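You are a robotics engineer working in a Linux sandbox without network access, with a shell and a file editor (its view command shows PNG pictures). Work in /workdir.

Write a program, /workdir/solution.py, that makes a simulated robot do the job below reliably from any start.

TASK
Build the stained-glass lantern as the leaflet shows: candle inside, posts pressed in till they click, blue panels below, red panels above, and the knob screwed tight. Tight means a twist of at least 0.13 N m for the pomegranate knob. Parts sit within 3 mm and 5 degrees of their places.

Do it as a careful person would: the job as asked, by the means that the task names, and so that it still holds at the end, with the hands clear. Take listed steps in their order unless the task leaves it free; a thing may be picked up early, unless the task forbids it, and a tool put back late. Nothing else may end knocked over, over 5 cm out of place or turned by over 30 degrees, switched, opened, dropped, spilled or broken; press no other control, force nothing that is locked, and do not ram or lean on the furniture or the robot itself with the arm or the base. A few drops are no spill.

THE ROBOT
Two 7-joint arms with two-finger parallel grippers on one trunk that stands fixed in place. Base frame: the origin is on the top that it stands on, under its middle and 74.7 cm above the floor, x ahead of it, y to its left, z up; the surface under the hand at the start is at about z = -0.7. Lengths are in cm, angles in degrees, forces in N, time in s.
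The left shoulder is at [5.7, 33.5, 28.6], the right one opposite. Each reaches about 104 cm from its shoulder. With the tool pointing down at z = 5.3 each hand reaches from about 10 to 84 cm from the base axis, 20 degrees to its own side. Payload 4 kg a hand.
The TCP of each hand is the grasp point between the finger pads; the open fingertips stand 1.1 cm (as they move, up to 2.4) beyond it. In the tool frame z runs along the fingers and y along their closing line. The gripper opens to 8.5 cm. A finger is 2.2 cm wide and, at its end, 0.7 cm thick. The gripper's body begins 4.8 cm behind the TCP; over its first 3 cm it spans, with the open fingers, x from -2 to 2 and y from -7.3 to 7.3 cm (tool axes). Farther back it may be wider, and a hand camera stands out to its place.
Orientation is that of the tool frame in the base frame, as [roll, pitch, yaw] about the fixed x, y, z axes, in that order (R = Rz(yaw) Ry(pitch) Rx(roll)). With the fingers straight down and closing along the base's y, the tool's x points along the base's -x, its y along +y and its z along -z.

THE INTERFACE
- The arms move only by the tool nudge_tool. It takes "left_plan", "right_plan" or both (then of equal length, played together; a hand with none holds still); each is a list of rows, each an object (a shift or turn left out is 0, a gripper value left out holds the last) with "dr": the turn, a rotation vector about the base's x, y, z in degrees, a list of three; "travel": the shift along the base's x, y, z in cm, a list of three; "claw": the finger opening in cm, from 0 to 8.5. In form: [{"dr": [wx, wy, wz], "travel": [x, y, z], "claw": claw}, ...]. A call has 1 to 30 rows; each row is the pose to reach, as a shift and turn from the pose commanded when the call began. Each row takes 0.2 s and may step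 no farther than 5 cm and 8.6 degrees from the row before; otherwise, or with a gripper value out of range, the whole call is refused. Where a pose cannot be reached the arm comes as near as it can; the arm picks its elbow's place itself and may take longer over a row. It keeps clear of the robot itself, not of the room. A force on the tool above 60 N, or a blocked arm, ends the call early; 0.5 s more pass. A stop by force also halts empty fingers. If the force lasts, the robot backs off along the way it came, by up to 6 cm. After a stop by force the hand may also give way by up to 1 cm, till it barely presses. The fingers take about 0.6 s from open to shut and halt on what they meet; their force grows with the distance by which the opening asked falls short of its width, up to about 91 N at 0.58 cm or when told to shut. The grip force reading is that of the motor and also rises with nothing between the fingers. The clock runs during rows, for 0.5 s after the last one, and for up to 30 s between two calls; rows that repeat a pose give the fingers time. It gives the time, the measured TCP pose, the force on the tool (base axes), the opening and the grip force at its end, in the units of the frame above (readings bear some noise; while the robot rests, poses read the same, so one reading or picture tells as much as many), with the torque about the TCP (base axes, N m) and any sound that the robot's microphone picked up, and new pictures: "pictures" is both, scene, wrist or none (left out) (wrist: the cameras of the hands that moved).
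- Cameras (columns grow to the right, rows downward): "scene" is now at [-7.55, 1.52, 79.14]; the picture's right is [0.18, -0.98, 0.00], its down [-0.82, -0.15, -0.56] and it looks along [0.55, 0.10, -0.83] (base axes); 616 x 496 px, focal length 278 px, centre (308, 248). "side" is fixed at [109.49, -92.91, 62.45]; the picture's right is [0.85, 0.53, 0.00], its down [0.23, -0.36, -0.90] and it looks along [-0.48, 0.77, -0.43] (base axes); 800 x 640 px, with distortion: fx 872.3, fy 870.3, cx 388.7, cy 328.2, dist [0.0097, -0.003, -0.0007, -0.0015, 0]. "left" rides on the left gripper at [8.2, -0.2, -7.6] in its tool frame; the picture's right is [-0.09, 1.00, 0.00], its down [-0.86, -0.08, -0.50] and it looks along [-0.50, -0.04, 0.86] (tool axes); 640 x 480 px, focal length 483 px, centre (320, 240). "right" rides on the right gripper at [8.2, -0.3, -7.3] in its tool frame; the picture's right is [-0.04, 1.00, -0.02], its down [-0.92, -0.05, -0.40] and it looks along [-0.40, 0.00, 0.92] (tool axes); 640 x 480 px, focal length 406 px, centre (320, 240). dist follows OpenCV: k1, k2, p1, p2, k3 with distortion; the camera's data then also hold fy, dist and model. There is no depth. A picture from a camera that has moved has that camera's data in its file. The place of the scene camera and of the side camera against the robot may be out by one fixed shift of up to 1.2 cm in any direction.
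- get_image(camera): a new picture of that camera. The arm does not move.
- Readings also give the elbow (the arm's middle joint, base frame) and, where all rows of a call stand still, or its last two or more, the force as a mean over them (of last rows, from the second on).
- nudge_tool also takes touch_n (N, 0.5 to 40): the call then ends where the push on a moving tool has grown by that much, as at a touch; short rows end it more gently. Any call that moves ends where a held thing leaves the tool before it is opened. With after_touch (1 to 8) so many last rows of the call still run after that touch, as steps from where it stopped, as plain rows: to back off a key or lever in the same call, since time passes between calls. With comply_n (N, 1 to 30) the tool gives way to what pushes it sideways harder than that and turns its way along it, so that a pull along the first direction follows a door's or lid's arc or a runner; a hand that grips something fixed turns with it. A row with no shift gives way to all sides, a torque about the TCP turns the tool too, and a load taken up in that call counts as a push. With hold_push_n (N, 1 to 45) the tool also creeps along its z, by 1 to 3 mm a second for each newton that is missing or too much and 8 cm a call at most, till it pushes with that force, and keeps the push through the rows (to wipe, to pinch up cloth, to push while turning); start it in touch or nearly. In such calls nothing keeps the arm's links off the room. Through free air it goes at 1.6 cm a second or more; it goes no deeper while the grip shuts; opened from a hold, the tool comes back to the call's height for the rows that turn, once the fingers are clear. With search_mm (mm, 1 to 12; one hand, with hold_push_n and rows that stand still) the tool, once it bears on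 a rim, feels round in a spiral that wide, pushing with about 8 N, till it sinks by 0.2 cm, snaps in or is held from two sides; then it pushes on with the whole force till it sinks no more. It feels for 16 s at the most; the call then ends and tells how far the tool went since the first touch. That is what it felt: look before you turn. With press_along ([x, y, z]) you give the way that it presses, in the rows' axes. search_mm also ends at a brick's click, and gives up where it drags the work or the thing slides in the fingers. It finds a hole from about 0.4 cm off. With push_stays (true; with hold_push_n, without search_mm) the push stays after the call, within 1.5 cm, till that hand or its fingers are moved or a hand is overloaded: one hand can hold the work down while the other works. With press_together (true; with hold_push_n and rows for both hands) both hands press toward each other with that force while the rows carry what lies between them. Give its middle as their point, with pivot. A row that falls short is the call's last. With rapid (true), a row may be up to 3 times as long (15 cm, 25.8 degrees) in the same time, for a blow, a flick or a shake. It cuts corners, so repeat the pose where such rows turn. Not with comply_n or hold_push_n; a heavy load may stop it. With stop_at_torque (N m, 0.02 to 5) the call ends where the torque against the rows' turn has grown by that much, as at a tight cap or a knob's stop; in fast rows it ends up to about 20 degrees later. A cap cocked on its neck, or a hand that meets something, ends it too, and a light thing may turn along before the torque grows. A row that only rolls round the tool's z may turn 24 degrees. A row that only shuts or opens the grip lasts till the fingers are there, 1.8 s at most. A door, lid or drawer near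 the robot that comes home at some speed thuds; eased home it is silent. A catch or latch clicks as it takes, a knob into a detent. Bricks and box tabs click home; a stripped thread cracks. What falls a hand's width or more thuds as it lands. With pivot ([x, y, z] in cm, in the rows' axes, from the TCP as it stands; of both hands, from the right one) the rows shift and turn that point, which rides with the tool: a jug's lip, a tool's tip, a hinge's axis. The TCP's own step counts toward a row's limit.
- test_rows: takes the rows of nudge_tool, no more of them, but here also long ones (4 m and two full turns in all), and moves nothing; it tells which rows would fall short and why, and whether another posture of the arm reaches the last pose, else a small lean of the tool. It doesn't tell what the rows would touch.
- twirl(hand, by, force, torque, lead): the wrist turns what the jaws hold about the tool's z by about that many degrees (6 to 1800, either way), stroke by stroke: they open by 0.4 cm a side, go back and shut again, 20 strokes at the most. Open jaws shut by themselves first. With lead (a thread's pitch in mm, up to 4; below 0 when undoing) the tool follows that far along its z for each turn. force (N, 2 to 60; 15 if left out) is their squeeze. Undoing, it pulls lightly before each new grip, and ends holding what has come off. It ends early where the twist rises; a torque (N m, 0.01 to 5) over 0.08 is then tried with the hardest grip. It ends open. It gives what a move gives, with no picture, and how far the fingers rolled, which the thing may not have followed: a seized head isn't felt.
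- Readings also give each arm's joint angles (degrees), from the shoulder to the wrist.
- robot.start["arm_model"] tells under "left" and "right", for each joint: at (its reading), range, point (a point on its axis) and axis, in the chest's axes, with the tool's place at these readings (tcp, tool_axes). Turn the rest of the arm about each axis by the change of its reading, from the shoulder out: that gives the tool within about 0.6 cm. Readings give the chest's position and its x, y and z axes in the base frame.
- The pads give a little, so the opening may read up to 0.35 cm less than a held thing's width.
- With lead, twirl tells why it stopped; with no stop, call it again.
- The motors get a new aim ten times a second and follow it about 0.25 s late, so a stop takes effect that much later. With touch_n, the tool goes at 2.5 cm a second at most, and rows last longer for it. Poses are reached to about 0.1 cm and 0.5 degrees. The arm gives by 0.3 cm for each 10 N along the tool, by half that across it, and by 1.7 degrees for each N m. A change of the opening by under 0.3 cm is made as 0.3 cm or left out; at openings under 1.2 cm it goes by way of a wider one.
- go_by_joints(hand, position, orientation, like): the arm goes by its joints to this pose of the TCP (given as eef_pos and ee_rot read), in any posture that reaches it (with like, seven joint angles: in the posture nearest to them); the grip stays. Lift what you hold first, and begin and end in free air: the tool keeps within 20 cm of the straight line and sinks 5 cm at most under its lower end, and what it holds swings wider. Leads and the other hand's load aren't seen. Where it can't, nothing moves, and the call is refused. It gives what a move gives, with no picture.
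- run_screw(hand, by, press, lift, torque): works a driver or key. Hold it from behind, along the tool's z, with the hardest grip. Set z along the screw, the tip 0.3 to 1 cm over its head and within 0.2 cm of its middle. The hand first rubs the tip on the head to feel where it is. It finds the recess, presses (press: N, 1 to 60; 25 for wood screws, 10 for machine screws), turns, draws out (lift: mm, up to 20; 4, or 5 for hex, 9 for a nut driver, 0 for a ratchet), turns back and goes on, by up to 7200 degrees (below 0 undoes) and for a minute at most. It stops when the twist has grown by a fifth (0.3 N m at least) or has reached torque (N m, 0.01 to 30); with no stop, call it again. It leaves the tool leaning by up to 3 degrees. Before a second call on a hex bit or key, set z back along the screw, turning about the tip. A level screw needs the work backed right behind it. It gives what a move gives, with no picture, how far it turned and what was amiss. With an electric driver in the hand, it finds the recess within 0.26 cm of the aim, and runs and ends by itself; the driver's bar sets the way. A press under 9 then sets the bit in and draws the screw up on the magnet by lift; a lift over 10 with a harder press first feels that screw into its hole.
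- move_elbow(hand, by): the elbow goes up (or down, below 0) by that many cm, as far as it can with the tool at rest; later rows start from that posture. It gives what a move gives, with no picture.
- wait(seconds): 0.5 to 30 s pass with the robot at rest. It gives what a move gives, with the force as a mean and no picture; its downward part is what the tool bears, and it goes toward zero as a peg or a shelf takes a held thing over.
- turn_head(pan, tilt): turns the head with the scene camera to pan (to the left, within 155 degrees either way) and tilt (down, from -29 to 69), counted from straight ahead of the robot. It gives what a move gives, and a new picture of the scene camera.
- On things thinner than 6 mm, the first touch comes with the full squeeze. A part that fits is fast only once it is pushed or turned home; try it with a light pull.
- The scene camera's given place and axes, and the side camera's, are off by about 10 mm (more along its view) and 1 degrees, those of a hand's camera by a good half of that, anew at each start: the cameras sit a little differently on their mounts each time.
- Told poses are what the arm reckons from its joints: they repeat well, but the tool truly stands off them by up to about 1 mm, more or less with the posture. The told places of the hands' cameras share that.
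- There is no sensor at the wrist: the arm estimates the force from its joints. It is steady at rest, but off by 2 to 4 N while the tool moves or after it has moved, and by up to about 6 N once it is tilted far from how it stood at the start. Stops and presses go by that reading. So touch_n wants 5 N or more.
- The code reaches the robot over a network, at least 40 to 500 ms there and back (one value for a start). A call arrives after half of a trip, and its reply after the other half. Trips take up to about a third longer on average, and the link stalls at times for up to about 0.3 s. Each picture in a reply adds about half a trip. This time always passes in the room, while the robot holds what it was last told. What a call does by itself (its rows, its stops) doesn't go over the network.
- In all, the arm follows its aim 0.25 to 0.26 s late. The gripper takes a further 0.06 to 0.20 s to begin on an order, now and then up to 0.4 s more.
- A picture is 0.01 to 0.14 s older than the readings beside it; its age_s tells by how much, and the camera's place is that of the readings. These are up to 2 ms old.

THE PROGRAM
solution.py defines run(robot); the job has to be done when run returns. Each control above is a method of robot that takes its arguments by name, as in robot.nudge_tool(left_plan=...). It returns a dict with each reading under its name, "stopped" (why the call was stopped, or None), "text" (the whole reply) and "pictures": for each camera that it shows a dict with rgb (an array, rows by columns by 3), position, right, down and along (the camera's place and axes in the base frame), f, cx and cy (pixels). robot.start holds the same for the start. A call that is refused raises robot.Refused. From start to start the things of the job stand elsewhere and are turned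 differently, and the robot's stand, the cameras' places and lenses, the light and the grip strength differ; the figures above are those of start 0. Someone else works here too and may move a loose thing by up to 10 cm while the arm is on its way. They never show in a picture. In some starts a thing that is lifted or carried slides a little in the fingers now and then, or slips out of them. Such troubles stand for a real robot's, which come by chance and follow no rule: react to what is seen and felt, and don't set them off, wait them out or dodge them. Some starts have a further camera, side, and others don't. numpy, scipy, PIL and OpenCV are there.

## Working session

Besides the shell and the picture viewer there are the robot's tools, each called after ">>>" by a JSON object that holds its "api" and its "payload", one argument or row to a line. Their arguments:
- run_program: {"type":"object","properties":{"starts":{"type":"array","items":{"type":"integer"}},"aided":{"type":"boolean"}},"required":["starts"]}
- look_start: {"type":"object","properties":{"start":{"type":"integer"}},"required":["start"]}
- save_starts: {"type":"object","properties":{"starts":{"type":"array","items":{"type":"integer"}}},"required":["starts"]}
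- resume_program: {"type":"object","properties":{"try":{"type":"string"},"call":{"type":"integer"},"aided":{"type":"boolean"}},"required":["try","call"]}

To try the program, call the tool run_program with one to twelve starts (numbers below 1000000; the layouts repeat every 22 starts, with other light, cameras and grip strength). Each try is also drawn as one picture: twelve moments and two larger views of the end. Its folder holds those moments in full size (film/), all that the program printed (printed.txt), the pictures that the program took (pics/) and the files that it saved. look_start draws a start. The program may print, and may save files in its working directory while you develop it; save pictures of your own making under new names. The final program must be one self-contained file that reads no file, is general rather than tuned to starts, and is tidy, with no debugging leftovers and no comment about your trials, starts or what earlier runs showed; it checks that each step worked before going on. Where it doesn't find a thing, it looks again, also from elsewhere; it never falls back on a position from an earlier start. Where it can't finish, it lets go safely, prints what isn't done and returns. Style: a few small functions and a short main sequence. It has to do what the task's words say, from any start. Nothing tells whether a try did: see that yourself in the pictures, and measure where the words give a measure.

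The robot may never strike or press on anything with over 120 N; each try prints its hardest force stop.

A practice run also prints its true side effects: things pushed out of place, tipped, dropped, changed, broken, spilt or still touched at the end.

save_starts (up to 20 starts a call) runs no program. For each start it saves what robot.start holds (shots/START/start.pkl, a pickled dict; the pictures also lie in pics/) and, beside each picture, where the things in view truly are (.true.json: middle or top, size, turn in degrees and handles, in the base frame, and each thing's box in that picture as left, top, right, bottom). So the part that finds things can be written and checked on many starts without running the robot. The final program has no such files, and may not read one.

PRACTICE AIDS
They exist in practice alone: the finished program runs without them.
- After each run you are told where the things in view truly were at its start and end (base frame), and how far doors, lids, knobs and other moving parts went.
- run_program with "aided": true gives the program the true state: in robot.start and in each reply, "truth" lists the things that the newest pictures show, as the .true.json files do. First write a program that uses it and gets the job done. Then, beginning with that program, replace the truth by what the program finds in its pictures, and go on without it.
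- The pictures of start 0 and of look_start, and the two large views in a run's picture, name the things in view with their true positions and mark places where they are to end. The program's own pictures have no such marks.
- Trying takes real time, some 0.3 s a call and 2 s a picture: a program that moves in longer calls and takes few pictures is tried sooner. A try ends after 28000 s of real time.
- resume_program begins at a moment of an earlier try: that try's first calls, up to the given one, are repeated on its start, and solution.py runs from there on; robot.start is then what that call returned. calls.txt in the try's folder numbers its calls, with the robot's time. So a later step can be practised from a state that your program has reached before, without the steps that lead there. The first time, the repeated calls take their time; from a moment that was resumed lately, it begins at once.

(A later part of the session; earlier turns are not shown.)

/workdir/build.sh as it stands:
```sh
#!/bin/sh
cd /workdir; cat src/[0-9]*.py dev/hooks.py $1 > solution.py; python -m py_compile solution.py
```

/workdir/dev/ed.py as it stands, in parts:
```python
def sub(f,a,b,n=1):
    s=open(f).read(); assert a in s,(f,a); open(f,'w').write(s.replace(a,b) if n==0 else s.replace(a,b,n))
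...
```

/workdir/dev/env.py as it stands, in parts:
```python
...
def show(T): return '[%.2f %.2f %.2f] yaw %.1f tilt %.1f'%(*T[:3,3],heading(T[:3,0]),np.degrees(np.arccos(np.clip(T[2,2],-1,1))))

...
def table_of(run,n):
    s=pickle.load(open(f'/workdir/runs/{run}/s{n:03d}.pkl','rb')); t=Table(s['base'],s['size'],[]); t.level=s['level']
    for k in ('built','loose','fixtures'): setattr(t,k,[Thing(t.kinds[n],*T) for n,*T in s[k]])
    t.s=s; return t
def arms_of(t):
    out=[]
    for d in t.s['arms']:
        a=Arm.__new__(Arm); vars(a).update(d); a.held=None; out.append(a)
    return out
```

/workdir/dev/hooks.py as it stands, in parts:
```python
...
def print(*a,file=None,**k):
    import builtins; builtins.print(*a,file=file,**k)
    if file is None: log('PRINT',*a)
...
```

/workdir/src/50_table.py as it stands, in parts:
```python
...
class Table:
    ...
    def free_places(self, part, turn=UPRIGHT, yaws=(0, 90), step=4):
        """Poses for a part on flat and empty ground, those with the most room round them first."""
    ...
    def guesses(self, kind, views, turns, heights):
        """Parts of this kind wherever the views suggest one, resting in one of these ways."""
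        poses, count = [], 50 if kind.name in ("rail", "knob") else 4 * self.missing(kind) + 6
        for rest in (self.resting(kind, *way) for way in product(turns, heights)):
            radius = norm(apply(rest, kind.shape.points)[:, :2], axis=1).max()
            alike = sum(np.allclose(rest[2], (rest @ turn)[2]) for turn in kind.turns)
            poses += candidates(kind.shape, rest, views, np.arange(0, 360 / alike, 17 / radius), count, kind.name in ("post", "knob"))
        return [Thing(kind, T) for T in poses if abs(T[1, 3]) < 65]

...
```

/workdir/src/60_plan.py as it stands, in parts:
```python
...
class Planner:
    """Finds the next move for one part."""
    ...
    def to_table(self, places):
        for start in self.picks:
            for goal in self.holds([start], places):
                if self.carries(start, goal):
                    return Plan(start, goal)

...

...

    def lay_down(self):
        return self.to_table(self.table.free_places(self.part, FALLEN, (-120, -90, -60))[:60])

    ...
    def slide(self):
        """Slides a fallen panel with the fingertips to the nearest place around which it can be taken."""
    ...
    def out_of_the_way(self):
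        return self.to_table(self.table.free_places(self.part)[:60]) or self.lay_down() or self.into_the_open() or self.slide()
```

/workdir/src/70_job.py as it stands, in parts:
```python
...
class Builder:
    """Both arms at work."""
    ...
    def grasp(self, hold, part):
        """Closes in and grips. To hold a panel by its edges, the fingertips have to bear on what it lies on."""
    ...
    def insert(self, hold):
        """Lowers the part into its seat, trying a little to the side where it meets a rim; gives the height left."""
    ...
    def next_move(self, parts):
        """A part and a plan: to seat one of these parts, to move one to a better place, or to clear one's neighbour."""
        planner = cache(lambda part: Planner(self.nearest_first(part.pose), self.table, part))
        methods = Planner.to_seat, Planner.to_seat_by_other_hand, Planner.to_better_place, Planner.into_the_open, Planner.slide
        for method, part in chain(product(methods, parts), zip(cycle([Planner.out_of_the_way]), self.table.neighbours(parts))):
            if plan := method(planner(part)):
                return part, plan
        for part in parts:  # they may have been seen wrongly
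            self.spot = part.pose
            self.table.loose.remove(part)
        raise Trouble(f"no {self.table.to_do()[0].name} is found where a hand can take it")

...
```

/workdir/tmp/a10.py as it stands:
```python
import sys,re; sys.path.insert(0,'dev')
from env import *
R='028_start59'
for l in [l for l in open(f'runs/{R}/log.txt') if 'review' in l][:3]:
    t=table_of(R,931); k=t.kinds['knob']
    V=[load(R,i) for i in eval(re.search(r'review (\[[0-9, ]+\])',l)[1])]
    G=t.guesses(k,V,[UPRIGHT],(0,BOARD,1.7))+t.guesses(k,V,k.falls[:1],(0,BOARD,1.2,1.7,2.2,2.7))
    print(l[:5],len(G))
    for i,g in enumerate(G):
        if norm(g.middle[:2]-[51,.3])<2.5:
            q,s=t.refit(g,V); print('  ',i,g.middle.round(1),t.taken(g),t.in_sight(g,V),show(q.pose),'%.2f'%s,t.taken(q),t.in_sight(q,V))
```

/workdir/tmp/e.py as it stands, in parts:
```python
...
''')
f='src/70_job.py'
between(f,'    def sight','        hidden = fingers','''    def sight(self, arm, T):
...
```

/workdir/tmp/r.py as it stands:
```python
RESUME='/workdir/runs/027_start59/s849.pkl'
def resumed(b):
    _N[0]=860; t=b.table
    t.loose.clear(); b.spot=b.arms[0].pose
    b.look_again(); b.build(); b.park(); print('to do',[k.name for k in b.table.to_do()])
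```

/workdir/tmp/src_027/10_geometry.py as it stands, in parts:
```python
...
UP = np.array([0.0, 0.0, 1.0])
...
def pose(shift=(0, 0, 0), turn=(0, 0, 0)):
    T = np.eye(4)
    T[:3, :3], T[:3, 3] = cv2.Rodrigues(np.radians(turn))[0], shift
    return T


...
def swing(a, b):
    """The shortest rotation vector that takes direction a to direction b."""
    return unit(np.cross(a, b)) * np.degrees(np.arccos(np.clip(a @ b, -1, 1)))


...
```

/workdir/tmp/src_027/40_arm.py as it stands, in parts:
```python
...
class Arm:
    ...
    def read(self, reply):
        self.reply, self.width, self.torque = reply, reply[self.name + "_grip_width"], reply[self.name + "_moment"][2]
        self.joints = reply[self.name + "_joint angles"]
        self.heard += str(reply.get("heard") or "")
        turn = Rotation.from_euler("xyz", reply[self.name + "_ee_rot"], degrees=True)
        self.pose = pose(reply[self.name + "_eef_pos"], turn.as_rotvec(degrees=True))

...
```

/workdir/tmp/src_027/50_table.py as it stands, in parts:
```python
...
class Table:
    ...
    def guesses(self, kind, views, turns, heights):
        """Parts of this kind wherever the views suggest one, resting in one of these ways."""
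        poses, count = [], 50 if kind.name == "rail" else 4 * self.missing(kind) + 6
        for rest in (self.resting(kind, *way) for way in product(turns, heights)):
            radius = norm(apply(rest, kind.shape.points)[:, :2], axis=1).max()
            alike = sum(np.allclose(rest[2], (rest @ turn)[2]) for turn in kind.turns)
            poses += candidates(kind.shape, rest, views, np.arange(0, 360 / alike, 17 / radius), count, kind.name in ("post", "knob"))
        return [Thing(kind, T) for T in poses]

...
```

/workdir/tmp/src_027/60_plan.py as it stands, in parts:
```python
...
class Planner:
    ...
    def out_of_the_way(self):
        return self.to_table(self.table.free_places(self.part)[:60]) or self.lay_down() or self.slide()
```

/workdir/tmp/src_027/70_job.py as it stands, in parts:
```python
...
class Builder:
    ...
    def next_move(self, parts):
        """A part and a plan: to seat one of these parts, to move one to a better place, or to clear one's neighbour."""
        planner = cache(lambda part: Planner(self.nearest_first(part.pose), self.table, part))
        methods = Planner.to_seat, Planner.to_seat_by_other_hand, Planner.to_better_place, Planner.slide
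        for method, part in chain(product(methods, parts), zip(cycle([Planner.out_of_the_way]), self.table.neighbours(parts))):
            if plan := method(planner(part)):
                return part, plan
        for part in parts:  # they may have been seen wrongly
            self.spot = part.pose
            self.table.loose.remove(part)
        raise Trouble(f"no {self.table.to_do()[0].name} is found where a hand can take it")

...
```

```bash
cd /workdir && export OMP_NUM_THREADS=1 OPENBLAS_NUM_THREADS=1; python - <<'E'
import sys; sys.path.insert(0,'dev')
from ed import *
sub('src/50_table.py','50 if kind.name == "rail" else','50 if kind.name in ("rail", "knob") else')
f='src/60_plan.py'
sub(f,'''    def lay_down(self):''','''    def into_the_open(self):
        """Puts a fallen part, as it lies, where there is room round it."""
        turn = swing(self.part.pose[2, :3], UP)
        return self.picks and self.part.fallen and self.to_table(self.table.free_places(self.part, turn, range(0, 360, 45))[:60])

    def lay_down(self):''')
sub(f,'[:60]) or self.lay_down() or self.slide()','[:60]) or self.lay_down() or self.into_the_open() or self.slide()')
sub('src/70_job.py','Planner.to_better_place, Planner.slide','Planner.to_better_place, Planner.into_the_open, Planner.slide')
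E
python tmp/a10.py; cat > tmp/a6.py <<'E'
import sys; sys.path.insert(0,'dev')
from env import *
b=Builder.__new__(Builder)
t=b.table=table_of('028_start59',1042); b.arms=arms_of(t); p=t.loose[0]
for i in range(5):
    t0=time.time(); _,pl=b.next_move([p]); print(show(p.pose),pl.start.arm.name,show(pl.start.grasp.pose),show(pl.goal.pose),'%.0fs'%(time.time()-t0)); p.pose=pl.goal.pose
    if pl.seated: break
E
python tmp/a6.py
```

```text
902 1 443
931 2 355
   22 [51.2  0.5  1.2] False True [51.22 0.56 -0.33] yaw -32.4 tilt 0.0 0.51 False True
973 2 446
   35 [51.3  0.8  1.2] False True [51.21 0.60 -0.33] yaw 112.4 tilt 0.0 0.49 False True
   62 [51.3  0.6  2. ] False True [51.16 0.61 0.40] yaw -36.9 tilt 0.0 0.40 False True
   135 [49.9  2.1  3. ] False True [50.05 2.11 1.46] yaw 37.7 tilt 0.0 -0.18 False True
   162 [52.1 -1.6  1.1] False True [50.55 -1.25 0.72] yaw 169.8 tilt 72.5 -0.05 False True
   176 [50.8  0.7  1.1] False True [52.41 0.80 0.86] yaw 11.9 tilt 81.0 0.47 False True
   211 [51.9  0.7  1.9] False True [50.04 0.29 0.64] yaw -165.6 tilt 67.5 0.39 False True
   229 [50.9  0.9  1.9] False True [52.23 0.20 0.72] yaw -18.5 tilt 72.5 0.44 False True
   270 [51.7  0.4  2.4] False True [50.04 0.24 0.67] yaw -163.3 tilt 69.5 0.39 False True
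   272 [51.5  0.3  2.4] False True [52.62 -0.91 1.45] yaw -39.8 tilt 86.2 0.18 False True
   314 [51.7 -0.1  2.9] False True [53.04 -0.93 1.90] yaw -34.1 tilt 79.3 -0.00 False True
   316 [51.9 -0.   2.9] False True [50.50 -0.21 2.65] yaw -167.3 tilt 70.1 -0.03 False True
   339 [51.4  0.5  2.9] False True [51.34 1.87 1.15] yaw 83.7 tilt 86.7 0.40 False True
   392 [51.2  0.2  3.4] False True [51.13 1.78 2.59] yaw 87.5 tilt 83.9 0.28 False True
   418 [49.9  1.4  3.9] False True [51.42 0.89 3.07] yaw -10.0 tilt 73.9 -0.02 False True
   431 [50.   1.5  3.9] False True [49.61 -0.13 3.38] yaw -106.2 tilt 77.0 -0.05 False True
[52.01 1.26 1.66] yaw -135.9 tilt 114.9 left [-0.91 0.00 -0.46] yaw 0.0 tilt 30.0 [46.00 12.00 2.41] yaw 0.0 tilt 114.9 14s
[46.00 12.00 2.41] yaw 0.0 tilt 114.9 right [-1.79 0.00 1.70] yaw 180.0 tilt 100.0 [46.00 12.00 1.59] yaw -135.0 tilt 80.0 14s
[46.00 12.00 1.59] yaw -135.0 tilt 80.0 left [-1.39 0.00 2.43] yaw 180.0 tilt 130.0 [42.00 16.00 0.43] yaw 60.0 tilt 0.0 2s
[42.00 16.00 0.43] yaw 60.0 tilt 0.0 left [0.00 0.00 2.66] yaw 180.0 tilt 180.0 [46.68 -8.51 23.55] yaw 137.6 tilt 0.0 1s
```

```bash
cd /workdir && cat >> tmp/r.py <<'E'
PATIENCE=4
E
./build.sh tmp/r.py
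```

```text
(no output)
```

>>> {"api": "resume_program", "payload": {
  "try": "027_start59",
  "call": 860,
  "aided": true
}}

```text
start 59: the program ran to its end; ended at 3366 s after 302 calls; force stops 0; side effects: none; picture: runs/029_start59/film.png
truly, at the start (base frame, cm): lantern base middle [46.9, -8.5, 1.1], turned 79.0 degrees; lantern candle middle [43.5, 30.2, 3.0], turned 73.0 degrees; blue lattice panel middle [49.2, -41.6, 3.9], turned -95.0 degrees; red lattice panel middle [60.2, -42.5, 3.9], turned -95.0 degrees; cross rail middle [43.9, -29.0, 1.0], turned -66.0 degrees; blue lattice panel middle [65.8, -43.0, 3.9], turned -95.0 degrees; red lattice panel middle [63.4, -27.9, 3.9], turned -99.0 degrees; cross rail middle [35.6, -29.5, 0.3], turned -101.0 degrees; blue lattice panel middle [57.1, -29.0, 3.9], turned -92.0 degrees; red lattice panel middle [52.5, -26.8, 3.9], turned -100.0 degrees; cross rail middle [30.0, -43.7, 0.3], turned -20.0 degrees; blue lattice panel middle [52.4, -42.1, 3.9], turned -83.0 degrees; red lattice panel middle [66.9, -29.5, 3.9], turned -95.0 degrees; cross rail middle [39.2, -50.2, 0.3], turned 166.0 degrees; top frame middle [69.8, 15.3, 1.1], turned 108.0 degrees; lantern roof middle [66.0, 34.1, 3.7], turned 70.0 degrees
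truly, at the end (base frame, cm): lantern base middle [46.8, -8.5, 1.1], turned 68.0 degrees; blue lattice panel middle [51.6, -10.4, 6.1], turned 69.0 degrees; red lattice panel middle [48.6, -3.7, 14.2], turned 159.0 degrees; cross rail middle [51.6, -10.3, 10.2], turned 69.0 degrees; cross rail middle [41.9, -6.6, 10.2], turned -112.0 degrees; blue lattice panel middle [42.0, -6.6, 6.1], turned 69.0 degrees; red lattice panel middle [42.0, -6.6, 14.2], turned 69.0 degrees; cross rail middle [48.6, -3.6, 10.2], turned -21.0 degrees; blue lattice panel middle [48.7, -3.7, 6.1], turned -22.0 degrees; red lattice panel middle [51.6, -10.3, 14.2], turned -111.0 degrees; top frame middle [46.8, -8.5, 18.4], turned 68.0 degrees; lantern roof middle [46.8, -8.5, 21.5], turned -23.0 degrees; grooved post middle [49.7, -15.2, 10.0], turned -22.0 degrees; grooved post middle [40.1, -11.4, 10.0], turned -112.0 degrees; grooved post middle [43.9, -1.8, 10.0], turned 159.0 degrees; grooved post middle [53.5, -5.6, 10.0], turned 68.0 degrees
Looking again: the knob is not where it was
Looking again: the hand missed the knob
Looking again: the left arm could not get to [44.  7. 19.]
to do []
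calls 1162 wall 1583
```

```bash
cd /workdir && sed -E 's/review \[[0-9, ]+\]/review/' runs/029_start59/log.txt | grep -v -E "go_by|twirl|PRINT" | cut -c1-250 | head -70; ls runs/029_start59/o* | xargs -n1 basename | tr '\n' ' '
```

```text
902  192   review missing {'knob': 1} base [46.66 -8.42 -0.33] y77.7 t0.0 
931  350   review missing {} base [46.67 -8.44 -0.33] y77.6 t0.0 
931  350 ADVANCE knob [ 36   0 -40 102  30  71 -80] [16  1 49 89 -1 91 43]
933  389     l  {} [60.33, -0.81, 9.02] F [-0.1, 1.2, 0.3] M 0.01 w 8.52 0.0 
936  394   fit inspect 0.68 d[-0.2  -0.02  0.01] r[ 0.7  9.1 -1.8] [0.68 0.68 0.68]
936  407   plan left knob RELAY grasp [-0.91 0.00 -0.46] y0.0 t30.0 open 4.8 from [52.12 1.31 1.37] y41.8 t75.8 to [46.00 12.00 2.12] y90.0 t75.8
938  421     l  {'touch_n': 7} [52.31, 1.46, 2.37] F [-0.5, 0.2, -0.7] M 0.01 w 4.85 0.2 
939  424     l  {} [52.34, 1.46, 2.39] F [-0.5, 0.3, -0.8] M 0.01 w 2.81 52.0 
942  444     l  {'touch_n': 6} [46.03, 12.22, 3.17] F [-0.1, 2.1, -0.4] M 0.07 w 2.81 52.1 stopped in row 15: touch
942  444    left [ 0.03 -0.05  0.02] of 2.0
943  446     l  {} [46.03, 12.21, 3.16] F [-0.1, 1.7, -1.1] M 0.07 w 4.8 0.0 
944  448 ADVANCE knob [-15  47 -11 115 -60  44 -29] [16  1 49 89 -1 91 43]
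948  475   fit inspect 0.54 d[-0.32 -0.02  0.08] r[-2.7  9.1 -2.8] [0.54 0.54 0.53]
948  489   plan left knob RELAY grasp [-1.79 0.00 1.07] y0.0 t80.0 open 4.8 from [45.98 11.84 2.36] y92.7 t66.6 to [46.00 12.00 1.59] y135.0 t80.0
950  501     l  {'touch_n': 7} [46.09, 10.13, 3.57] F [-0.3, 0.4, -0.8] M -0.08 w 4.8 0.1 
951  502     l  {} [46.07, 10.14, 3.57] F [0.3, -0.3, -1.7] M -0.02 w 2.81 52.0 
954  514     l  {'touch_n': 6} [45.47, 12.55, 3.59] F [-1.1, 1.6, 1.3] M -0.06 w 2.81 52.5 stopped in row 15: touch
954  514    left [0.01 0.01 0.05] of 2.0
955  516     l  {} [45.47, 12.55, 3.59] F [-1.0, 1.6, 1.0] M -0.07 w 4.8 0.1 
956  517 ADVANCE knob [30 48 -2 79  7 72 10] [16  1 49 89 -1 91 43]
961  531   fit inspect 0.64 d[ 0.04 -0.13  1.01] r[-7.  -0.1 -3.2] [0.64 0.63 0.63]
961  533   plan right knob RELAY grasp [-1.17 0.00 2.59] y180.0 t40.0 open 4.8 from [45.38 12.80 1.60] y142.1 t80.2 to [46.00 12.00 0.43] y150.0 t0.0
964  541     r  {'touch_n': 7} [43.5, 14.25, 3.19] F [1.5, -0.1, -2.9] M -0.19 w 4.8 0.0 
965  543     r  {} [43.55, 14.26, 3.17] F [2.2, 0.0, -3.6] M -0.26 w 2.81 51.3 
968  553     r  {'touch_n': 6} [47.05, 11.46, 3.39] F [0.6, -0.6, 0.3] M 0.02 w 2.81 52.1 stopped in row 13: touch
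968  553    left [0.05 0.03 0.39] of 2.0
969  555     r  {} [47.05, 11.46, 3.38] F [0.8, -0.4, -0.2] M 0.03 w 4.75 0.1 
970  556 ADVANCE knob [-11   1  21  88  -1  90  42] [ 29  71   2  39 -35  93 -52]
971  560     r  {} [49.79, 9.8, 28.18] F [-0.3, -1.6, -0.8] M -0.08 w 4.75 0.0 right hand out of reach, approached as far as the arm can: row 6 (row 6: joint 6 at its end (1 is at the shoulder); short by 3.6 cm and 0.0 degrees)
978  573   TROUBLE in inspect the knob is not where it was
978  573   fit inspect 0.15 d[ 0.16 -0.06 -0.72] r[0.  0.  0.4] [0.15 0.14 0.14]
978  573   TROUBLE in advance the knob is not where it was
993  598     l  {} [34.06, 50.02, 40.03] F [0.4, 0.3, -0.6] M 0.14 w 8.52 0.0 
1019  705   review missing {} base [46.69 -8.51 -0.33] y77.6 t0.0 
1019  705 ADVANCE knob [ 40   6 -36  97  33  71 -80] [-31   2   1  88   0  90  42]
1024  747   fit inspect 0.63 d[-0.12  0.03  0.04] r[1.3 4.7 3.1] [0.62 0.62 0.62]
1024  761   plan right knob RELAY grasp [-1.71 0.00 1.98] y180.0 t70.0 open 4.8 from [45.17 12.45 2.27] y-38.1 t70.3 to [46.00 12.00 1.59] y-135.0 t80.0
1026  773     r  {'touch_n': 7} [43.26, 13.97, 3.24] F [4.8, -1.3, -3.6] M -0.26 w 4.85 0.1 
1027  774     r  {} [43.26, 13.99, 3.26] F [4.8, -1.1, -3.5] M -0.23 w 2.81 52.2 
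1030  787     r  {'touch_n': 6} [44.84, 10.81, 3.73] F [1.2, -1.1, -0.9] M -0.01 w 2.81 51.8 stopped in row 15: touch
1030  787    left [-0.   -0.03  0.06] of 2.0
1031  789     r  {} [44.85, 10.82, 3.72] F [1.5, -0.6, -1.6] M -0.02 w 4.8 0.2 
1032  790 ADVANCE knob [10  1 43 88 -1 91 43] [ 24  52 -46  87  49  51 -41]
1037  808   fit inspect 0.66 d[-0.01  0.61 -0.07] r[-3.   8.2 -3. ] [0.66 0.65 0.65]
1037  822   plan left knob RELAY grasp [-1.71 0.00 1.98] y180.0 t70.0 open 4.8 from [46.48 11.62 1.82] y-132.3 t90.0 to [46.00 12.00 1.59] y90.0 t80.0
1039  834     l  {'touch_n': 7} [45.13, 10.19, 3.53] F [-0.3, -0.5, 0.5] M 0.02 w 4.85 0.0 
1040  836     l  {} [45.14, 10.21, 3.54] F [-0.4, 0.2, -0.6] M 0.01 w 0.0 40.9 
1041  837     l  {} [45.14, 10.21, 3.52] F [-0.3, 0.2, -0.4] M 0.02 w 4.85 0.1 
1042  838   TROUBLE in carry_out the hand missed the knob
1042  838   TROUBLE in advance the hand missed the knob
1043  841     l  {} [43.67, 7.15, 18.66] F [0.4, -0.3, 0.4] M -0.18 w 8.52 0.0 left hand out of reach, approached as far as the arm can: row 18 (row 18: joint 3, 5, 7 at its end (1 is at the shoulder); short by 0.1 cm and 6.0 degrees)
1044  842     l  {} [43.62, 7.03, 28.27] F [0.2, 0.7, 0.6] M 0.0 w 8.52 0.1 left hand out of reach, approached as far as the arm can: row 3 (row 3: joint 3, 5, 7 at its end (1 is at the shoulder); short by 3.2 cm and 1.0 degrees)
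1046  847     l  {} [41.66, 14.75, 30.37] F [0.8, -0.1, -0.4] M -0.26 w 8.52 0.1 left hand out of reach, approached as far as the arm can: row 6 (row 6: joint 3, 5 at its end (1 is at the shoulder); short by 1.6 cm and 7.0 degrees)
1047  849     l  {} [41.74, 13.44, 28.51] F [0.4, 1.2, -0.4] M -0.07 w 8.52 0.1 left hand out of reach, approached as far as the arm can: row 5 (row 5: joint 3, 5 at its end (1 is at the shoulder); short by 0.5 cm and 4.0 degrees)
1050  853     l  {} [41.54, 14.26, 40.01] F [-0.4, -0.4, 1.8] M 0.06 w 8.52 0.0 left hand out of reach, approached as far as the arm can: row 1 (row 1: joint 3, 5 at its end (1 is at the shoulder); short by 0.6 cm and 4.0 degrees)
1066  886     l  {} [33.98, 50.02, 40.03] F [0.7, 1.5, -0.4] M -0.2 w 8.52 0.1 
1092  969   review missing {} base [46.70 -8.52 -0.33] y77.7 t0.0 [('knob', '[50.47 18.69 1.62] y-9.6 t80.9')]
1092  969 ADVANCE knob [ 11 -18 -52 109  12  67 -63] [-86   6 -61  86   6  91  36]
1104 1012   fit inspect 0.60 d[0.09 0.04 0.07] r[ 0.4 -1.8 -1.5] [0.6 0.6 0.6]
1104 1014   plan right knob RELAY grasp [-1.17 0.00 2.59] y180.0 t40.0 open 4.8 from [50.42 18.74 1.66] y170.8 t82.8 to [46.00 12.00 0.43] y150.0 t0.0
1106 1020     r  {'touch_n': 7} [48.02, 19.14, 3.11] F [3.4, -0.4, -2.8] M -0.03 w 4.8 0.0 
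1107 1021     r  {} [48.01, 19.15, 3.13] F [3.4, -0.3, -2.7] M -0.06 w 2.83 52.3 
1110 1033     r  {'touch_n': 6} [46.97, 11.45, 3.13] F [0.4, 0.0, 0.0] M 0.18 w 2.83 51.7 stopped in row 15: touch
1110 1033    left [-0.03  0.03  0.1 ] of 2.0
1111 1035     r  {} [46.98, 11.46, 3.13] F [0.7, 0.2, -0.7] M 0.18 w 4.75 0.1 
1112 1037 ADVANCE knob [-28   2   3  88   0  91  42] [ 14  83 -67  38  29  91 -77]
1113 1040     r  {} [49.7, 9.85, 28.96] F [-0.5, -1.0, -0.5] M -0.03 w 4.75 0.1 right hand out of reach, approached as far as the arm can: row 6 (row 6: joint 6 at its end (1 is at the shoulder); short by 2.8 cm and 0.0 degrees)
1120 1055   fit inspect 0.62 d[-0.07 -0.06  0.04] r[ 0.  -0.  -0.4] [0.61 0.61 0.61]
1120 1055   plan left knob SEAT grasp [0.00 0.00 2.66] y180.0 t0.0 open 4.8 from [46.09 12.02 0.43] y156.6 t0.0 to [46.70 -8.52 23.55] y137.7 t0.0
1122 1060     l  {'touch_n': 7} [46.1, 12.04, 3.04] F [0.4, 1.8, 1.1] M -0.03 w 4.85 0.0 
o1022_inspect.jpg o1024_inspect.jpg o1035_inspect.jpg o1037_inspect.jpg o1102_inspect.jpg o1104_inspect.jpg o1118_inspect.jpg o1120_inspect.jpg o1127_sight.jpg o1129_sight.jpg o1159_check_seat.jpg o1161_check_seat.jpg o934_inspect.jpg o936_inspect.jpg o946_inspect.jpg o948_inspect.jpg o959_inspect.jpg o961_inspect.jpg o976_inspect.jpg o978_inspect.jpg 
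```

```bash
cd /workdir && cat src/[0-9]*.py > /tmp/final.py && cat > dev/unused.py <<'E'
import ast,re,sys,collections
s=open('/tmp/final.py').read(); t=ast.parse(s)
words=collections.Counter(n.id if isinstance(n,ast.Name) else n.attr for n in ast.walk(t) if isinstance(n,(ast.Name,ast.Attribute)) and isinstance(n.ctx,ast.Load))
for n in ast.walk(t):
    if isinstance(n,(ast.FunctionDef,ast.ClassDef)) and not words[n.name] and n.name not in('__init__','run'): print('unused def',n.name)
    if isinstance(n,ast.alias) and not words[n.asname or n.name]: print('unused import',n.name)
    if isinstance(n,ast.Attribute) and isinstance(n.ctx,ast.Store) and not words[n.attr]: print('unused attr',n.attr)
    if isinstance(n,ast.Name) and isinstance(n.ctx,ast.Store) and not words[n.id] and n.id!='_': print('unused name',n.id)
    if isinstance(n,ast.FunctionDef):
        loads={m.id for m in ast.walk(n) if isinstance(m,ast.Name) and isinstance(m.ctx,ast.Load)}
        for a in [a.arg for a in n.args.args]+[m.id for m in ast.walk(n) if isinstance(m,ast.Name) and isinstance(m.ctx,ast.Store)]:
            if a not in loads and a not in('_','self'): print('unused local',n.name,a)
print(len(s.splitlines()),max(map(len,s.splitlines())),sum(len(l)>125 for l in s.splitlines()))
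E
python dev/unused.py; cp -r src tmp/src_030; ./build.sh; df -h /workdir | tail -1; du -sh runs
```

```text
1495 141 18
/dev/vda        252G  7.2G   74G   9% /
5.6G	runs
```

>>> {"api": "run_program", "payload": {
  "starts": [110,111,115,116,118,124],
  "aided": false
}}

```text
start 110: the program ran to its end; ended at 1259 s after 549 calls; force stops 0; side effects: none; picture: runs/030_start110/film.png
truly, at the start (base frame, cm): lantern base middle [57.4, 6.8, 0.7], turned 35.0 degrees; lantern candle middle [30.4, 42.4, 1.7], turned -156.0 degrees; blue lattice panel middle [64.3, -15.7, 3.3], turned -88.0 degrees; red lattice panel middle [48.7, -25.9, 3.3], turned 82.0 degrees; cross rail middle [43.3, -12.1, 0.6], turned -54.0 degrees; blue lattice panel middle [59.4, -14.3, 3.3], turned -100.0 degrees; red lattice panel middle [61.5, -26.4, 3.3], turned -94.0 degrees; cross rail middle [25.4, -21.5, -0.1], turned 96.0 degrees; blue lattice panel middle [64.3, -28.3, 3.3], turned 82.0 degrees; red lattice panel middle [50.5, -13.3, 3.3], turned -98.0 degrees; cross rail middle [32.6, -11.0, -0.1], turned 95.0 degrees; blue lattice panel middle [51.7, -28.2, 3.3], turned -96.0 degrees; red lattice panel middle [55.5, -15.8, 3.3], turned -98.0 degrees; cross rail middle [30.0, -23.4, -0.1], turned 112.0 degrees; top frame middle [59.3, 33.9, 0.7], turned -14.0 degrees; lantern roof middle [61.8, 52.6, 2.8], turned 136.0 degrees
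truly, at the end (base frame, cm): lantern base middle [46.2, 7.9, 0.7], turned 6.0 degrees; lantern candle middle [46.2, 7.9, 3.1], turned 146.0 degrees; blue lattice panel middle [51.1, 8.5, 5.4], turned -84.0 degrees; red lattice panel middle [45.8, 12.8, 13.1], turned 6.0 degrees; cross rail middle [51.1, 8.4, 9.3], turned 96.0 degrees; blue lattice panel middle [41.4, 7.5, 5.4], turned -84.0 degrees; red lattice panel middle [41.4, 7.4, 13.1], turned -84.0 degrees; cross rail middle [46.8, 3.0, 9.3], turned -174.0 degrees; blue lattice panel middle [46.7, 3.0, 5.4], turned 6.0 degrees; red lattice panel middle [51.1, 8.5, 13.1], turned -84.0 degrees; cross rail middle [41.4, 7.4, 9.3], turned 96.0 degrees; blue lattice panel middle [45.7, 12.8, 5.4], turned -174.0 degrees; red lattice panel middle [46.7, 3.1, 13.1], turned -174.0 degrees; cross rail middle [45.7, 12.8, 9.3], turned -174.0 degrees; top frame middle [46.2, 7.9, 17.1], turned -84.0 degrees; lantern roof middle [46.2, 7.9, 20.1], turned 95.0 degrees
The lantern is built.
calls 549 wall 1745

start 111: the program ran to its end; ended at 3192 s after 1416 calls; force stops 0; side effects: none; picture: runs/030_start111/film.png
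truly, at the start (base frame, cm): lantern base middle [49.7, -15.7, 0.9], turned -64.0 degrees; lantern candle middle [46.0, 4.5, 2.8], turned 28.0 degrees; blue lattice panel middle [65.1, -36.5, 3.7], turned 87.0 degrees; red lattice panel middle [54.3, -36.0, 3.7], turned 87.0 degrees; cross rail middle [34.5, -58.5, 0.1], turned 92.0 degrees; blue lattice panel middle [57.6, -36.0, 3.7], turned -83.0 degrees; red lattice panel middle [58.9, -49.5, 3.7], turned 87.0 degrees; cross rail middle [36.4, -34.7, 0.1], turned 87.0 degrees; blue lattice panel middle [66.5, -48.5, 3.7], turned 77.0 degrees; red lattice panel middle [53.6, -49.2, 3.7], turned 87.0 degrees; cross rail middle [40.7, -53.5, 0.8], turned -30.0 degrees; blue lattice panel middle [48.8, -35.7, 3.7], turned -93.0 degrees; red lattice panel middle [48.2, -49.0, 3.7], turned 87.0 degrees; cross rail middle [44.0, -34.7, 0.8], turned -131.0 degrees; top frame middle [63.1, 8.0, 0.9], turned -96.0 degrees; lantern roof middle [66.2, 19.9, 3.4], turned 93.0 degrees
truly, at the end (base frame, cm): lantern base middle [49.8, -15.7, 0.9], turned -64.0 degrees; lantern candle middle [49.8, -15.8, 3.4], turned 29.0 degrees; blue lattice panel middle [47.6, -11.1, 5.8], turned 26.0 degrees; red lattice panel middle [54.3, -36.0, 3.7], turned 87.0 degrees; cross rail middle [47.6, -11.2, 9.8], turned 26.0 degrees; blue lattice panel middle [52.0, -20.3, 5.8], turned 26.0 degrees; red lattice panel middle [59.1, -49.5, 3.7], turned 87.0 degrees; cross rail middle [36.4, -34.7, 0.1], turned 87.0 degrees; blue lattice panel middle [54.4, -13.5, 5.8], turned 116.0 degrees; red lattice panel middle [53.6, -49.2, 3.7], turned 87.0 degrees; cross rail middle [54.3, -13.4, 9.8], turned 116.0 degrees; blue lattice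 panel middle [45.2, -17.9, 5.8], turned -64.0 degrees; red lattice panel middle [48.2, -49.0, 3.7], turned 87.0 degrees; cross rail middle [52.0, -20.2, 9.8], turned -154.0 degrees; top frame middle [63.1, 8.0, 0.9], turned -96.0 degrees; lantern roof middle [66.2, 19.9, 3.4], turned 93.0 degrees
Looking again: the rail sits askew in the hand
Looking again: no rail is found where a hand can take it
Looking again: no rail is found where a hand can take it
Looking again: no rail is found where a hand can take it
Looking again: no rail is found where a hand can take it
Looking again: no rail is found where a hand can take it
Looking again: no rail is found where a hand can take it
Looking again: no rail is found where a hand can take it
Looking again: no rail is found where a hand can take it
Looking again: no rail is found where a hand can take it
Looking again: no rail is found where a hand can take it
Looking again: no rail is found where a hand can take it
Looking again: no rail is found where a hand can take it
Looking again: no rail is found where a hand can take it
Looking again: no rail is found where a hand can take it
Looking again: no rail is found where a hand can take it
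Not done: rail, red panel, frame, roof, knob
calls 1416 wall 6219

start 115: the program ran to its end; ended at 1502 s after 573 calls; force stops 0; side effects: none; picture: runs/030_start115/film.png
truly, at the start (base frame, cm): lantern base middle [56.1, -8.0, 1.4], turned 176.0 degrees; lantern candle middle [36.7, 39.2, 3.3], turned 138.0 degrees; blue lattice panel middle [49.2, -27.5, 4.2], turned -104.0 degrees; red lattice panel middle [63.5, -42.1, 4.2], turned -87.0 degrees; cross rail middle [23.2, -35.5, 0.5], turned 117.0 degrees; blue lattice panel middle [46.8, -43.0, 4.2], turned -87.0 degrees; red lattice panel middle [57.9, -42.4, 4.2], turned -87.0 degrees; cross rail middle [34.6, -38.0, 1.3], turned 103.0 degrees; blue lattice panel middle [50.5, -41.5, 4.2], turned -86.0 degrees; red lattice panel middle [61.2, -27.3, 4.2], turned -84.0 degrees; cross rail middle [24.9, -47.0, 0.5], turned -82.0 degrees; blue lattice panel middle [43.7, -27.9, 4.2], turned 101.0 degrees; red lattice panel middle [55.7, -29.9, 4.2], turned -91.0 degrees; cross rail middle [37.5, -28.5, 1.3], turned -104.0 degrees; top frame middle [56.5, 13.3, 1.4], turned 120.0 degrees; lantern roof middle [62.7, 36.7, 3.9], turned 38.0 degrees
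truly, at the end (base frame, cm): lantern base middle [56.2, -8.1, 1.4], turned 177.0 degrees; lantern candle middle [56.2, -8.1, 3.9], turned -19.0 degrees; blue lattice panel middle [61.4, -8.4, 6.4], turned -93.0 degrees; red lattice panel middle [61.4, -8.4, 14.6], turned 87.0 degrees; cross rail middle [51.0, -7.7, 10.5], turned -93.0 degrees; blue lattice panel middle [56.5, -2.9, 6.4], turned -3.0 degrees; red lattice panel middle [56.5, -2.9, 14.6], turned -3.0 degrees; cross rail middle [55.9, -13.2, 10.5], turned 176.0 degrees; blue lattice panel middle [55.8, -13.2, 6.4], turned -3.0 degrees; red lattice panel middle [55.8, -13.2, 14.6], turned 177.0 degrees; cross rail middle [56.5, -2.9, 10.5], turned -3.0 degrees; blue lattice panel middle [51.0, -7.8, 6.4], turned 87.0 degrees; red lattice panel middle [51.0, -7.7, 14.6], turned -94.0 degrees; cross rail middle [61.4, -8.5, 10.5], turned -94.0 degrees; top frame middle [56.2, -8.1, 18.8], turned 176.0 degrees; lantern roof middle [56.2, -8.1, 21.9], turned -5.0 degrees
The lantern is built.
calls 573 wall 1975

start 116: the program ran to its end; ended at 2445 s after 1059 calls; force stops 0; side effects: lantern high3 on the floor; picture: runs/030_start116/film.png
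truly, at the start (base frame, cm): lantern base middle [56.9, -11.1, 0.6], turned -100.0 degrees; lantern candle middle [47.6, 32.2, 2.4], turned 30.0 degrees; blue lattice panel middle [68.7, -32.1, 3.3], turned -98.0 degrees; red lattice panel middle [58.1, -30.7, 3.3], turned 84.0 degrees; cross rail middle [38.9, -32.9, -0.2], turned 97.0 degrees; blue lattice panel middle [59.5, -42.8, 3.3], turned -112.0 degrees; red lattice panel middle [62.4, -44.5, 3.3], turned -100.0 degrees; cross rail middle [46.9, -31.2, 0.5], turned 79.0 degrees; blue lattice panel middle [52.0, -42.6, 3.3], turned -100.0 degrees; red lattice panel middle [62.5, -32.1, 3.3], turned -105.0 degrees; cross rail middle [43.3, -53.4, -0.2], turned 23.0 degrees; blue lattice panel middle [52.0, -30.4, 3.3], turned -106.0 degrees; red lattice panel middle [69.8, -43.8, 3.3], turned 91.0 degrees; cross rail middle [42.7, -39.7, 0.5], turned -98.0 degrees; top frame middle [60.5, 13.0, 0.6], turned -113.0 degrees; lantern roof middle [69.2, 26.8, 3.0], turned -147.0 degrees
truly, at the end (base frame, cm): lantern base middle [56.9, -11.1, 0.6], turned -100.0 degrees; lantern candle middle [56.9, -11.1, 3.0], turned 70.0 degrees; blue lattice panel middle [61.7, -12.0, 5.4], turned -100.0 degrees; red lattice panel middle [56.0, -16.0, 13.1], turned -10.0 degrees; cross rail middle [52.1, -10.2, 9.2], turned -100.0 degrees; blue lattice panel middle [52.1, -10.3, 5.4], turned -100.0 degrees; red lattice panel middle [61.8, -12.0, 13.1], turned -100.0 degrees; cross rail middle [61.8, -12.0, 9.2], turned 80.0 degrees; blue lattice panel middle [57.8, -6.3, 5.4], turned 170.0 degrees; red lattice panel middle [57.8, -6.3, 13.1], turned 170.0 degrees; cross rail middle [57.8, -6.3, 9.2], turned -10.0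 degrees; blue lattice panel middle [56.1, -15.9, 5.4], turned 170.0 degrees; red lattice panel middle [74.2, -74.2, -74.6], turned 88.0 degrees; cross rail middle [56.1, -16.0, 9.2], turned 170.0 degrees; top frame middle [60.5, 13.0, 0.6], turned -113.0 degrees; lantern roof middle [69.2, 26.8, 3.0], turned -147.0 degrees
Looking again: the candle is not where it was
Looking again: the candle is not where it was
Looking again: the candle is not where it was
Looking again: the candle is not where it was
Looking again: a part slipped from the right hand
Looking again: a part slipped from the right hand
Looking again: no red panel is found where a hand can take it
Looking again: the red panel is not where it was
Looking again: no red panel is found where a hand can take it
Looking again: the right arm could not get to [15. -4. 23.]
Looking again: the right arm could not get to [15. -4. 23.]
Looking again: the right arm could not get to [15. -4. 23.]
Looking again: the right arm could not get to [15. -4. 23.]
Looking again: the right arm could not get to [15. -4. 23.]
Looking again: the right arm could not get to [15. -4. 23.]
Looking again: the right arm could not get to [15. -4. 23.]
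Not done: red panel, frame, roof, knob
calls 1059 wall 3248

start 118: the program ran to its end; ended at 2487 s after 953 calls; force stops 0; side effects: none; picture: runs/030_start118/film.png
truly, at the start (base frame, cm): lantern base middle [53.7, 5.6, 0.7], turned -96.0 degrees; lantern candle middle [30.5, 24.9, 1.8], turned 151.0 degrees; blue lattice panel middle [47.2, -26.9, 3.4], turned 94.0 degrees; red lattice panel middle [57.1, -13.1, 3.4], turned -86.0 degrees; cross rail middle [16.9, -20.8, -0.1], turned 55.0 degrees; blue lattice panel middle [63.4, -25.8, 3.4], turned -86.0 degrees; red lattice panel middle [49.6, -15.0, 3.4], turned -97.0 degrees; cross rail middle [41.5, -32.6, 0.6], turned -174.0 degrees; blue lattice panel middle [52.6, -26.6, 3.4], turned 94.0 degrees; red lattice panel middle [44.2, -13.7, 3.4], turned -74.0 degrees; cross rail middle [16.8, -30.1, -0.1], turned 13.0 degrees; blue lattice panel middle [56.0, -26.0, 3.4], turned 87.0 degrees; red lattice panel middle [60.5, -14.4, 3.4], turned 107.0 degrees; cross rail middle [36.2, -10.0, 0.6], turned 52.0 degrees; top frame middle [57.0, 29.6, 0.7], turned 37.0 degrees; lantern roof middle [51.0, 47.0, 3.2], turned -6.0 degrees
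truly, at the end (base frame, cm): lantern base middle [41.6, 7.9, 0.7], turned -95.0 degrees; lantern candle middle [41.6, 7.9, 3.1], turned 160.0 degrees; blue lattice panel middle [42.1, 12.9, 5.6], turned -5.0 degrees; red lattice panel middle [57.1, -13.1, 3.4], turned -86.0 degrees; cross rail middle [16.9, -20.8, -0.1], turned 55.0 degrees; blue lattice panel middle [47.5, -2.5, 0.5], turned -176.0 degrees; red lattice panel middle [49.6, -15.0, 3.4], turned -97.0 degrees; cross rail middle [41.5, -32.6, 0.6], turned -174.0 degrees; blue lattice panel middle [46.6, 7.4, 5.6], turned 84.0 degrees; red lattice panel middle [58.3, -34.8, 0.2], turned 174.0 degrees; cross rail middle [16.8, -30.1, -0.1], turned 13.0 degrees; blue lattice panel middle [36.6, 8.4, 5.6], turned 84.0 degrees; red lattice panel middle [60.5, -14.4, 3.4], turned 107.0 degrees; cross rail middle [36.2, -10.1, 0.6], turned 52.0 degrees; top frame middle [57.0, 29.6, 0.7], turned 37.0 degrees; lantern roof middle [51.0, 47.0, 3.2], turned -6.0 degrees
Looking again: a part slipped from the right hand
Looking again: no blue panel is found where a hand can take it
Looking again: no blue panel is found where a hand can take it
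Looking again: no blue panel is found where a hand can take it
Looking again: no blue panel is found where a hand can take it
Looking again: no blue panel is found where a hand can take it
Looking again: no blue panel is found where a hand can take it
Looking again: no blue panel is found where a hand can take it
Looking again: no blue panel is found where a hand can take it
Looking again: no blue panel is found where a hand can take it
Looking again: no blue panel is found where a hand can take it
Looking again: no blue panel is found where a hand can take it
Looking again: no blue panel is found where a hand can take it
Looking again: no blue panel is found where a hand can take it
Looking again: no blue panel is found where a hand can take it
Looking again: no blue panel is found where a hand can take it
Not done: blue panel, rail, red panel, frame, roof, knob
calls 953 wall 3486

start 124: the program ran to its end; ended at 2412 s after 1099 calls; force stops 0; side effects: none; picture: runs/030_start124/film.png
truly, at the start (base frame, cm): lantern base middle [65.3, 4.2, 0.6], turned -76.0 degrees; lantern candle middle [40.7, 25.2, 2.4], turned 68.0 degrees; blue lattice panel middle [71.4, -33.0, 3.2], turned -73.0 degrees; red lattice panel middle [72.9, -19.7, 3.2], turned -83.0 degrees; cross rail middle [54.5, -27.6, 0.5], turned 102.0 degrees; blue lattice panel middle [64.4, -21.1, 3.2], turned -66.0 degrees; red lattice panel middle [56.3, -22.1, 3.2], turned 96.0 degrees; cross rail middle [28.2, -31.0, -0.3], turned -122.0 degrees; blue lattice panel middle [59.4, -20.7, 3.2], turned -98.0 degrees; red lattice panel middle [60.5, -34.3, 3.2], turned -74.0 degrees; cross rail middle [47.6, -22.5, 0.5], turned 91.0 degrees; blue lattice panel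 middle [68.1, -33.5, 3.2], turned 96.0 degrees; red lattice panel middle [57.7, -34.7, 3.2], turned -84.0 degrees; cross rail middle [51.8, -42.9, 0.5], turned -42.0 degrees; top frame middle [62.6, 28.4, 0.5], turned -53.0 degrees; lantern roof middle [57.1, 40.8, 3.0], turned -63.0 degrees
truly, at the end (base frame, cm): lantern base middle [47.3, -0.5, 0.6], turned -87.0 degrees; lantern candle middle [47.3, -0.5, 2.9], turned 91.0 degrees; blue lattice panel middle [71.4, -33.0, 3.2], turned -73.0 degrees; red lattice panel middle [72.9, -19.7, 3.2], turned -83.0 degrees; cross rail middle [54.5, -27.6, 0.5], turned 102.0 degrees; blue lattice panel middle [64.4, -21.1, 3.2], turned -66.0 degrees; red lattice panel middle [56.3, -22.1, 3.2], turned 96.0 degrees; cross rail middle [28.2, -31.0, -0.3], turned -122.0 degrees; blue lattice panel middle [59.4, -20.7, 3.2], turned -98.0 degrees; red lattice panel middle [60.5, -34.3, 3.2], turned -74.0 degrees; cross rail middle [47.6, -22.5, 0.5], turned 91.0 degrees; blue lattice panel middle [68.1, -33.5, 3.2], turned 96.0 degrees; red lattice panel middle [57.7, -34.7, 3.2], turned -84.0 degrees; cross rail middle [51.8, -42.9, 0.5], turned -42.0 degrees; top frame middle [63.6, 34.0, 0.5], turned -65.0 degrees; lantern roof middle [59.3, 45.2, 3.0], turned -72.0 degrees
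Looking again: the post does not sit in its place
Looking again: the lantern is not where it was
Looking again: the lantern is not where it was
Looking again: the lantern is not where it was
Looking again: the lantern is not where it was
Looking again: the lantern is not where it was
Looking again: the lantern is not where it was
Looking again: the lantern is not where it was
Looking again: the lantern is not where it was
Looking again: the lantern is not where it was
Looking again: the lantern is not where it was
Looking again: the lantern is not where it was
Looking again: the lantern is not where it was
Looking again: the lantern is not where it was
Looking again: the lantern is not where it was
Looking again: the post sits askew in the hand
Not done: post, blue panel, rail, red panel, frame, roof, knob
calls 1099 wall 2658
```

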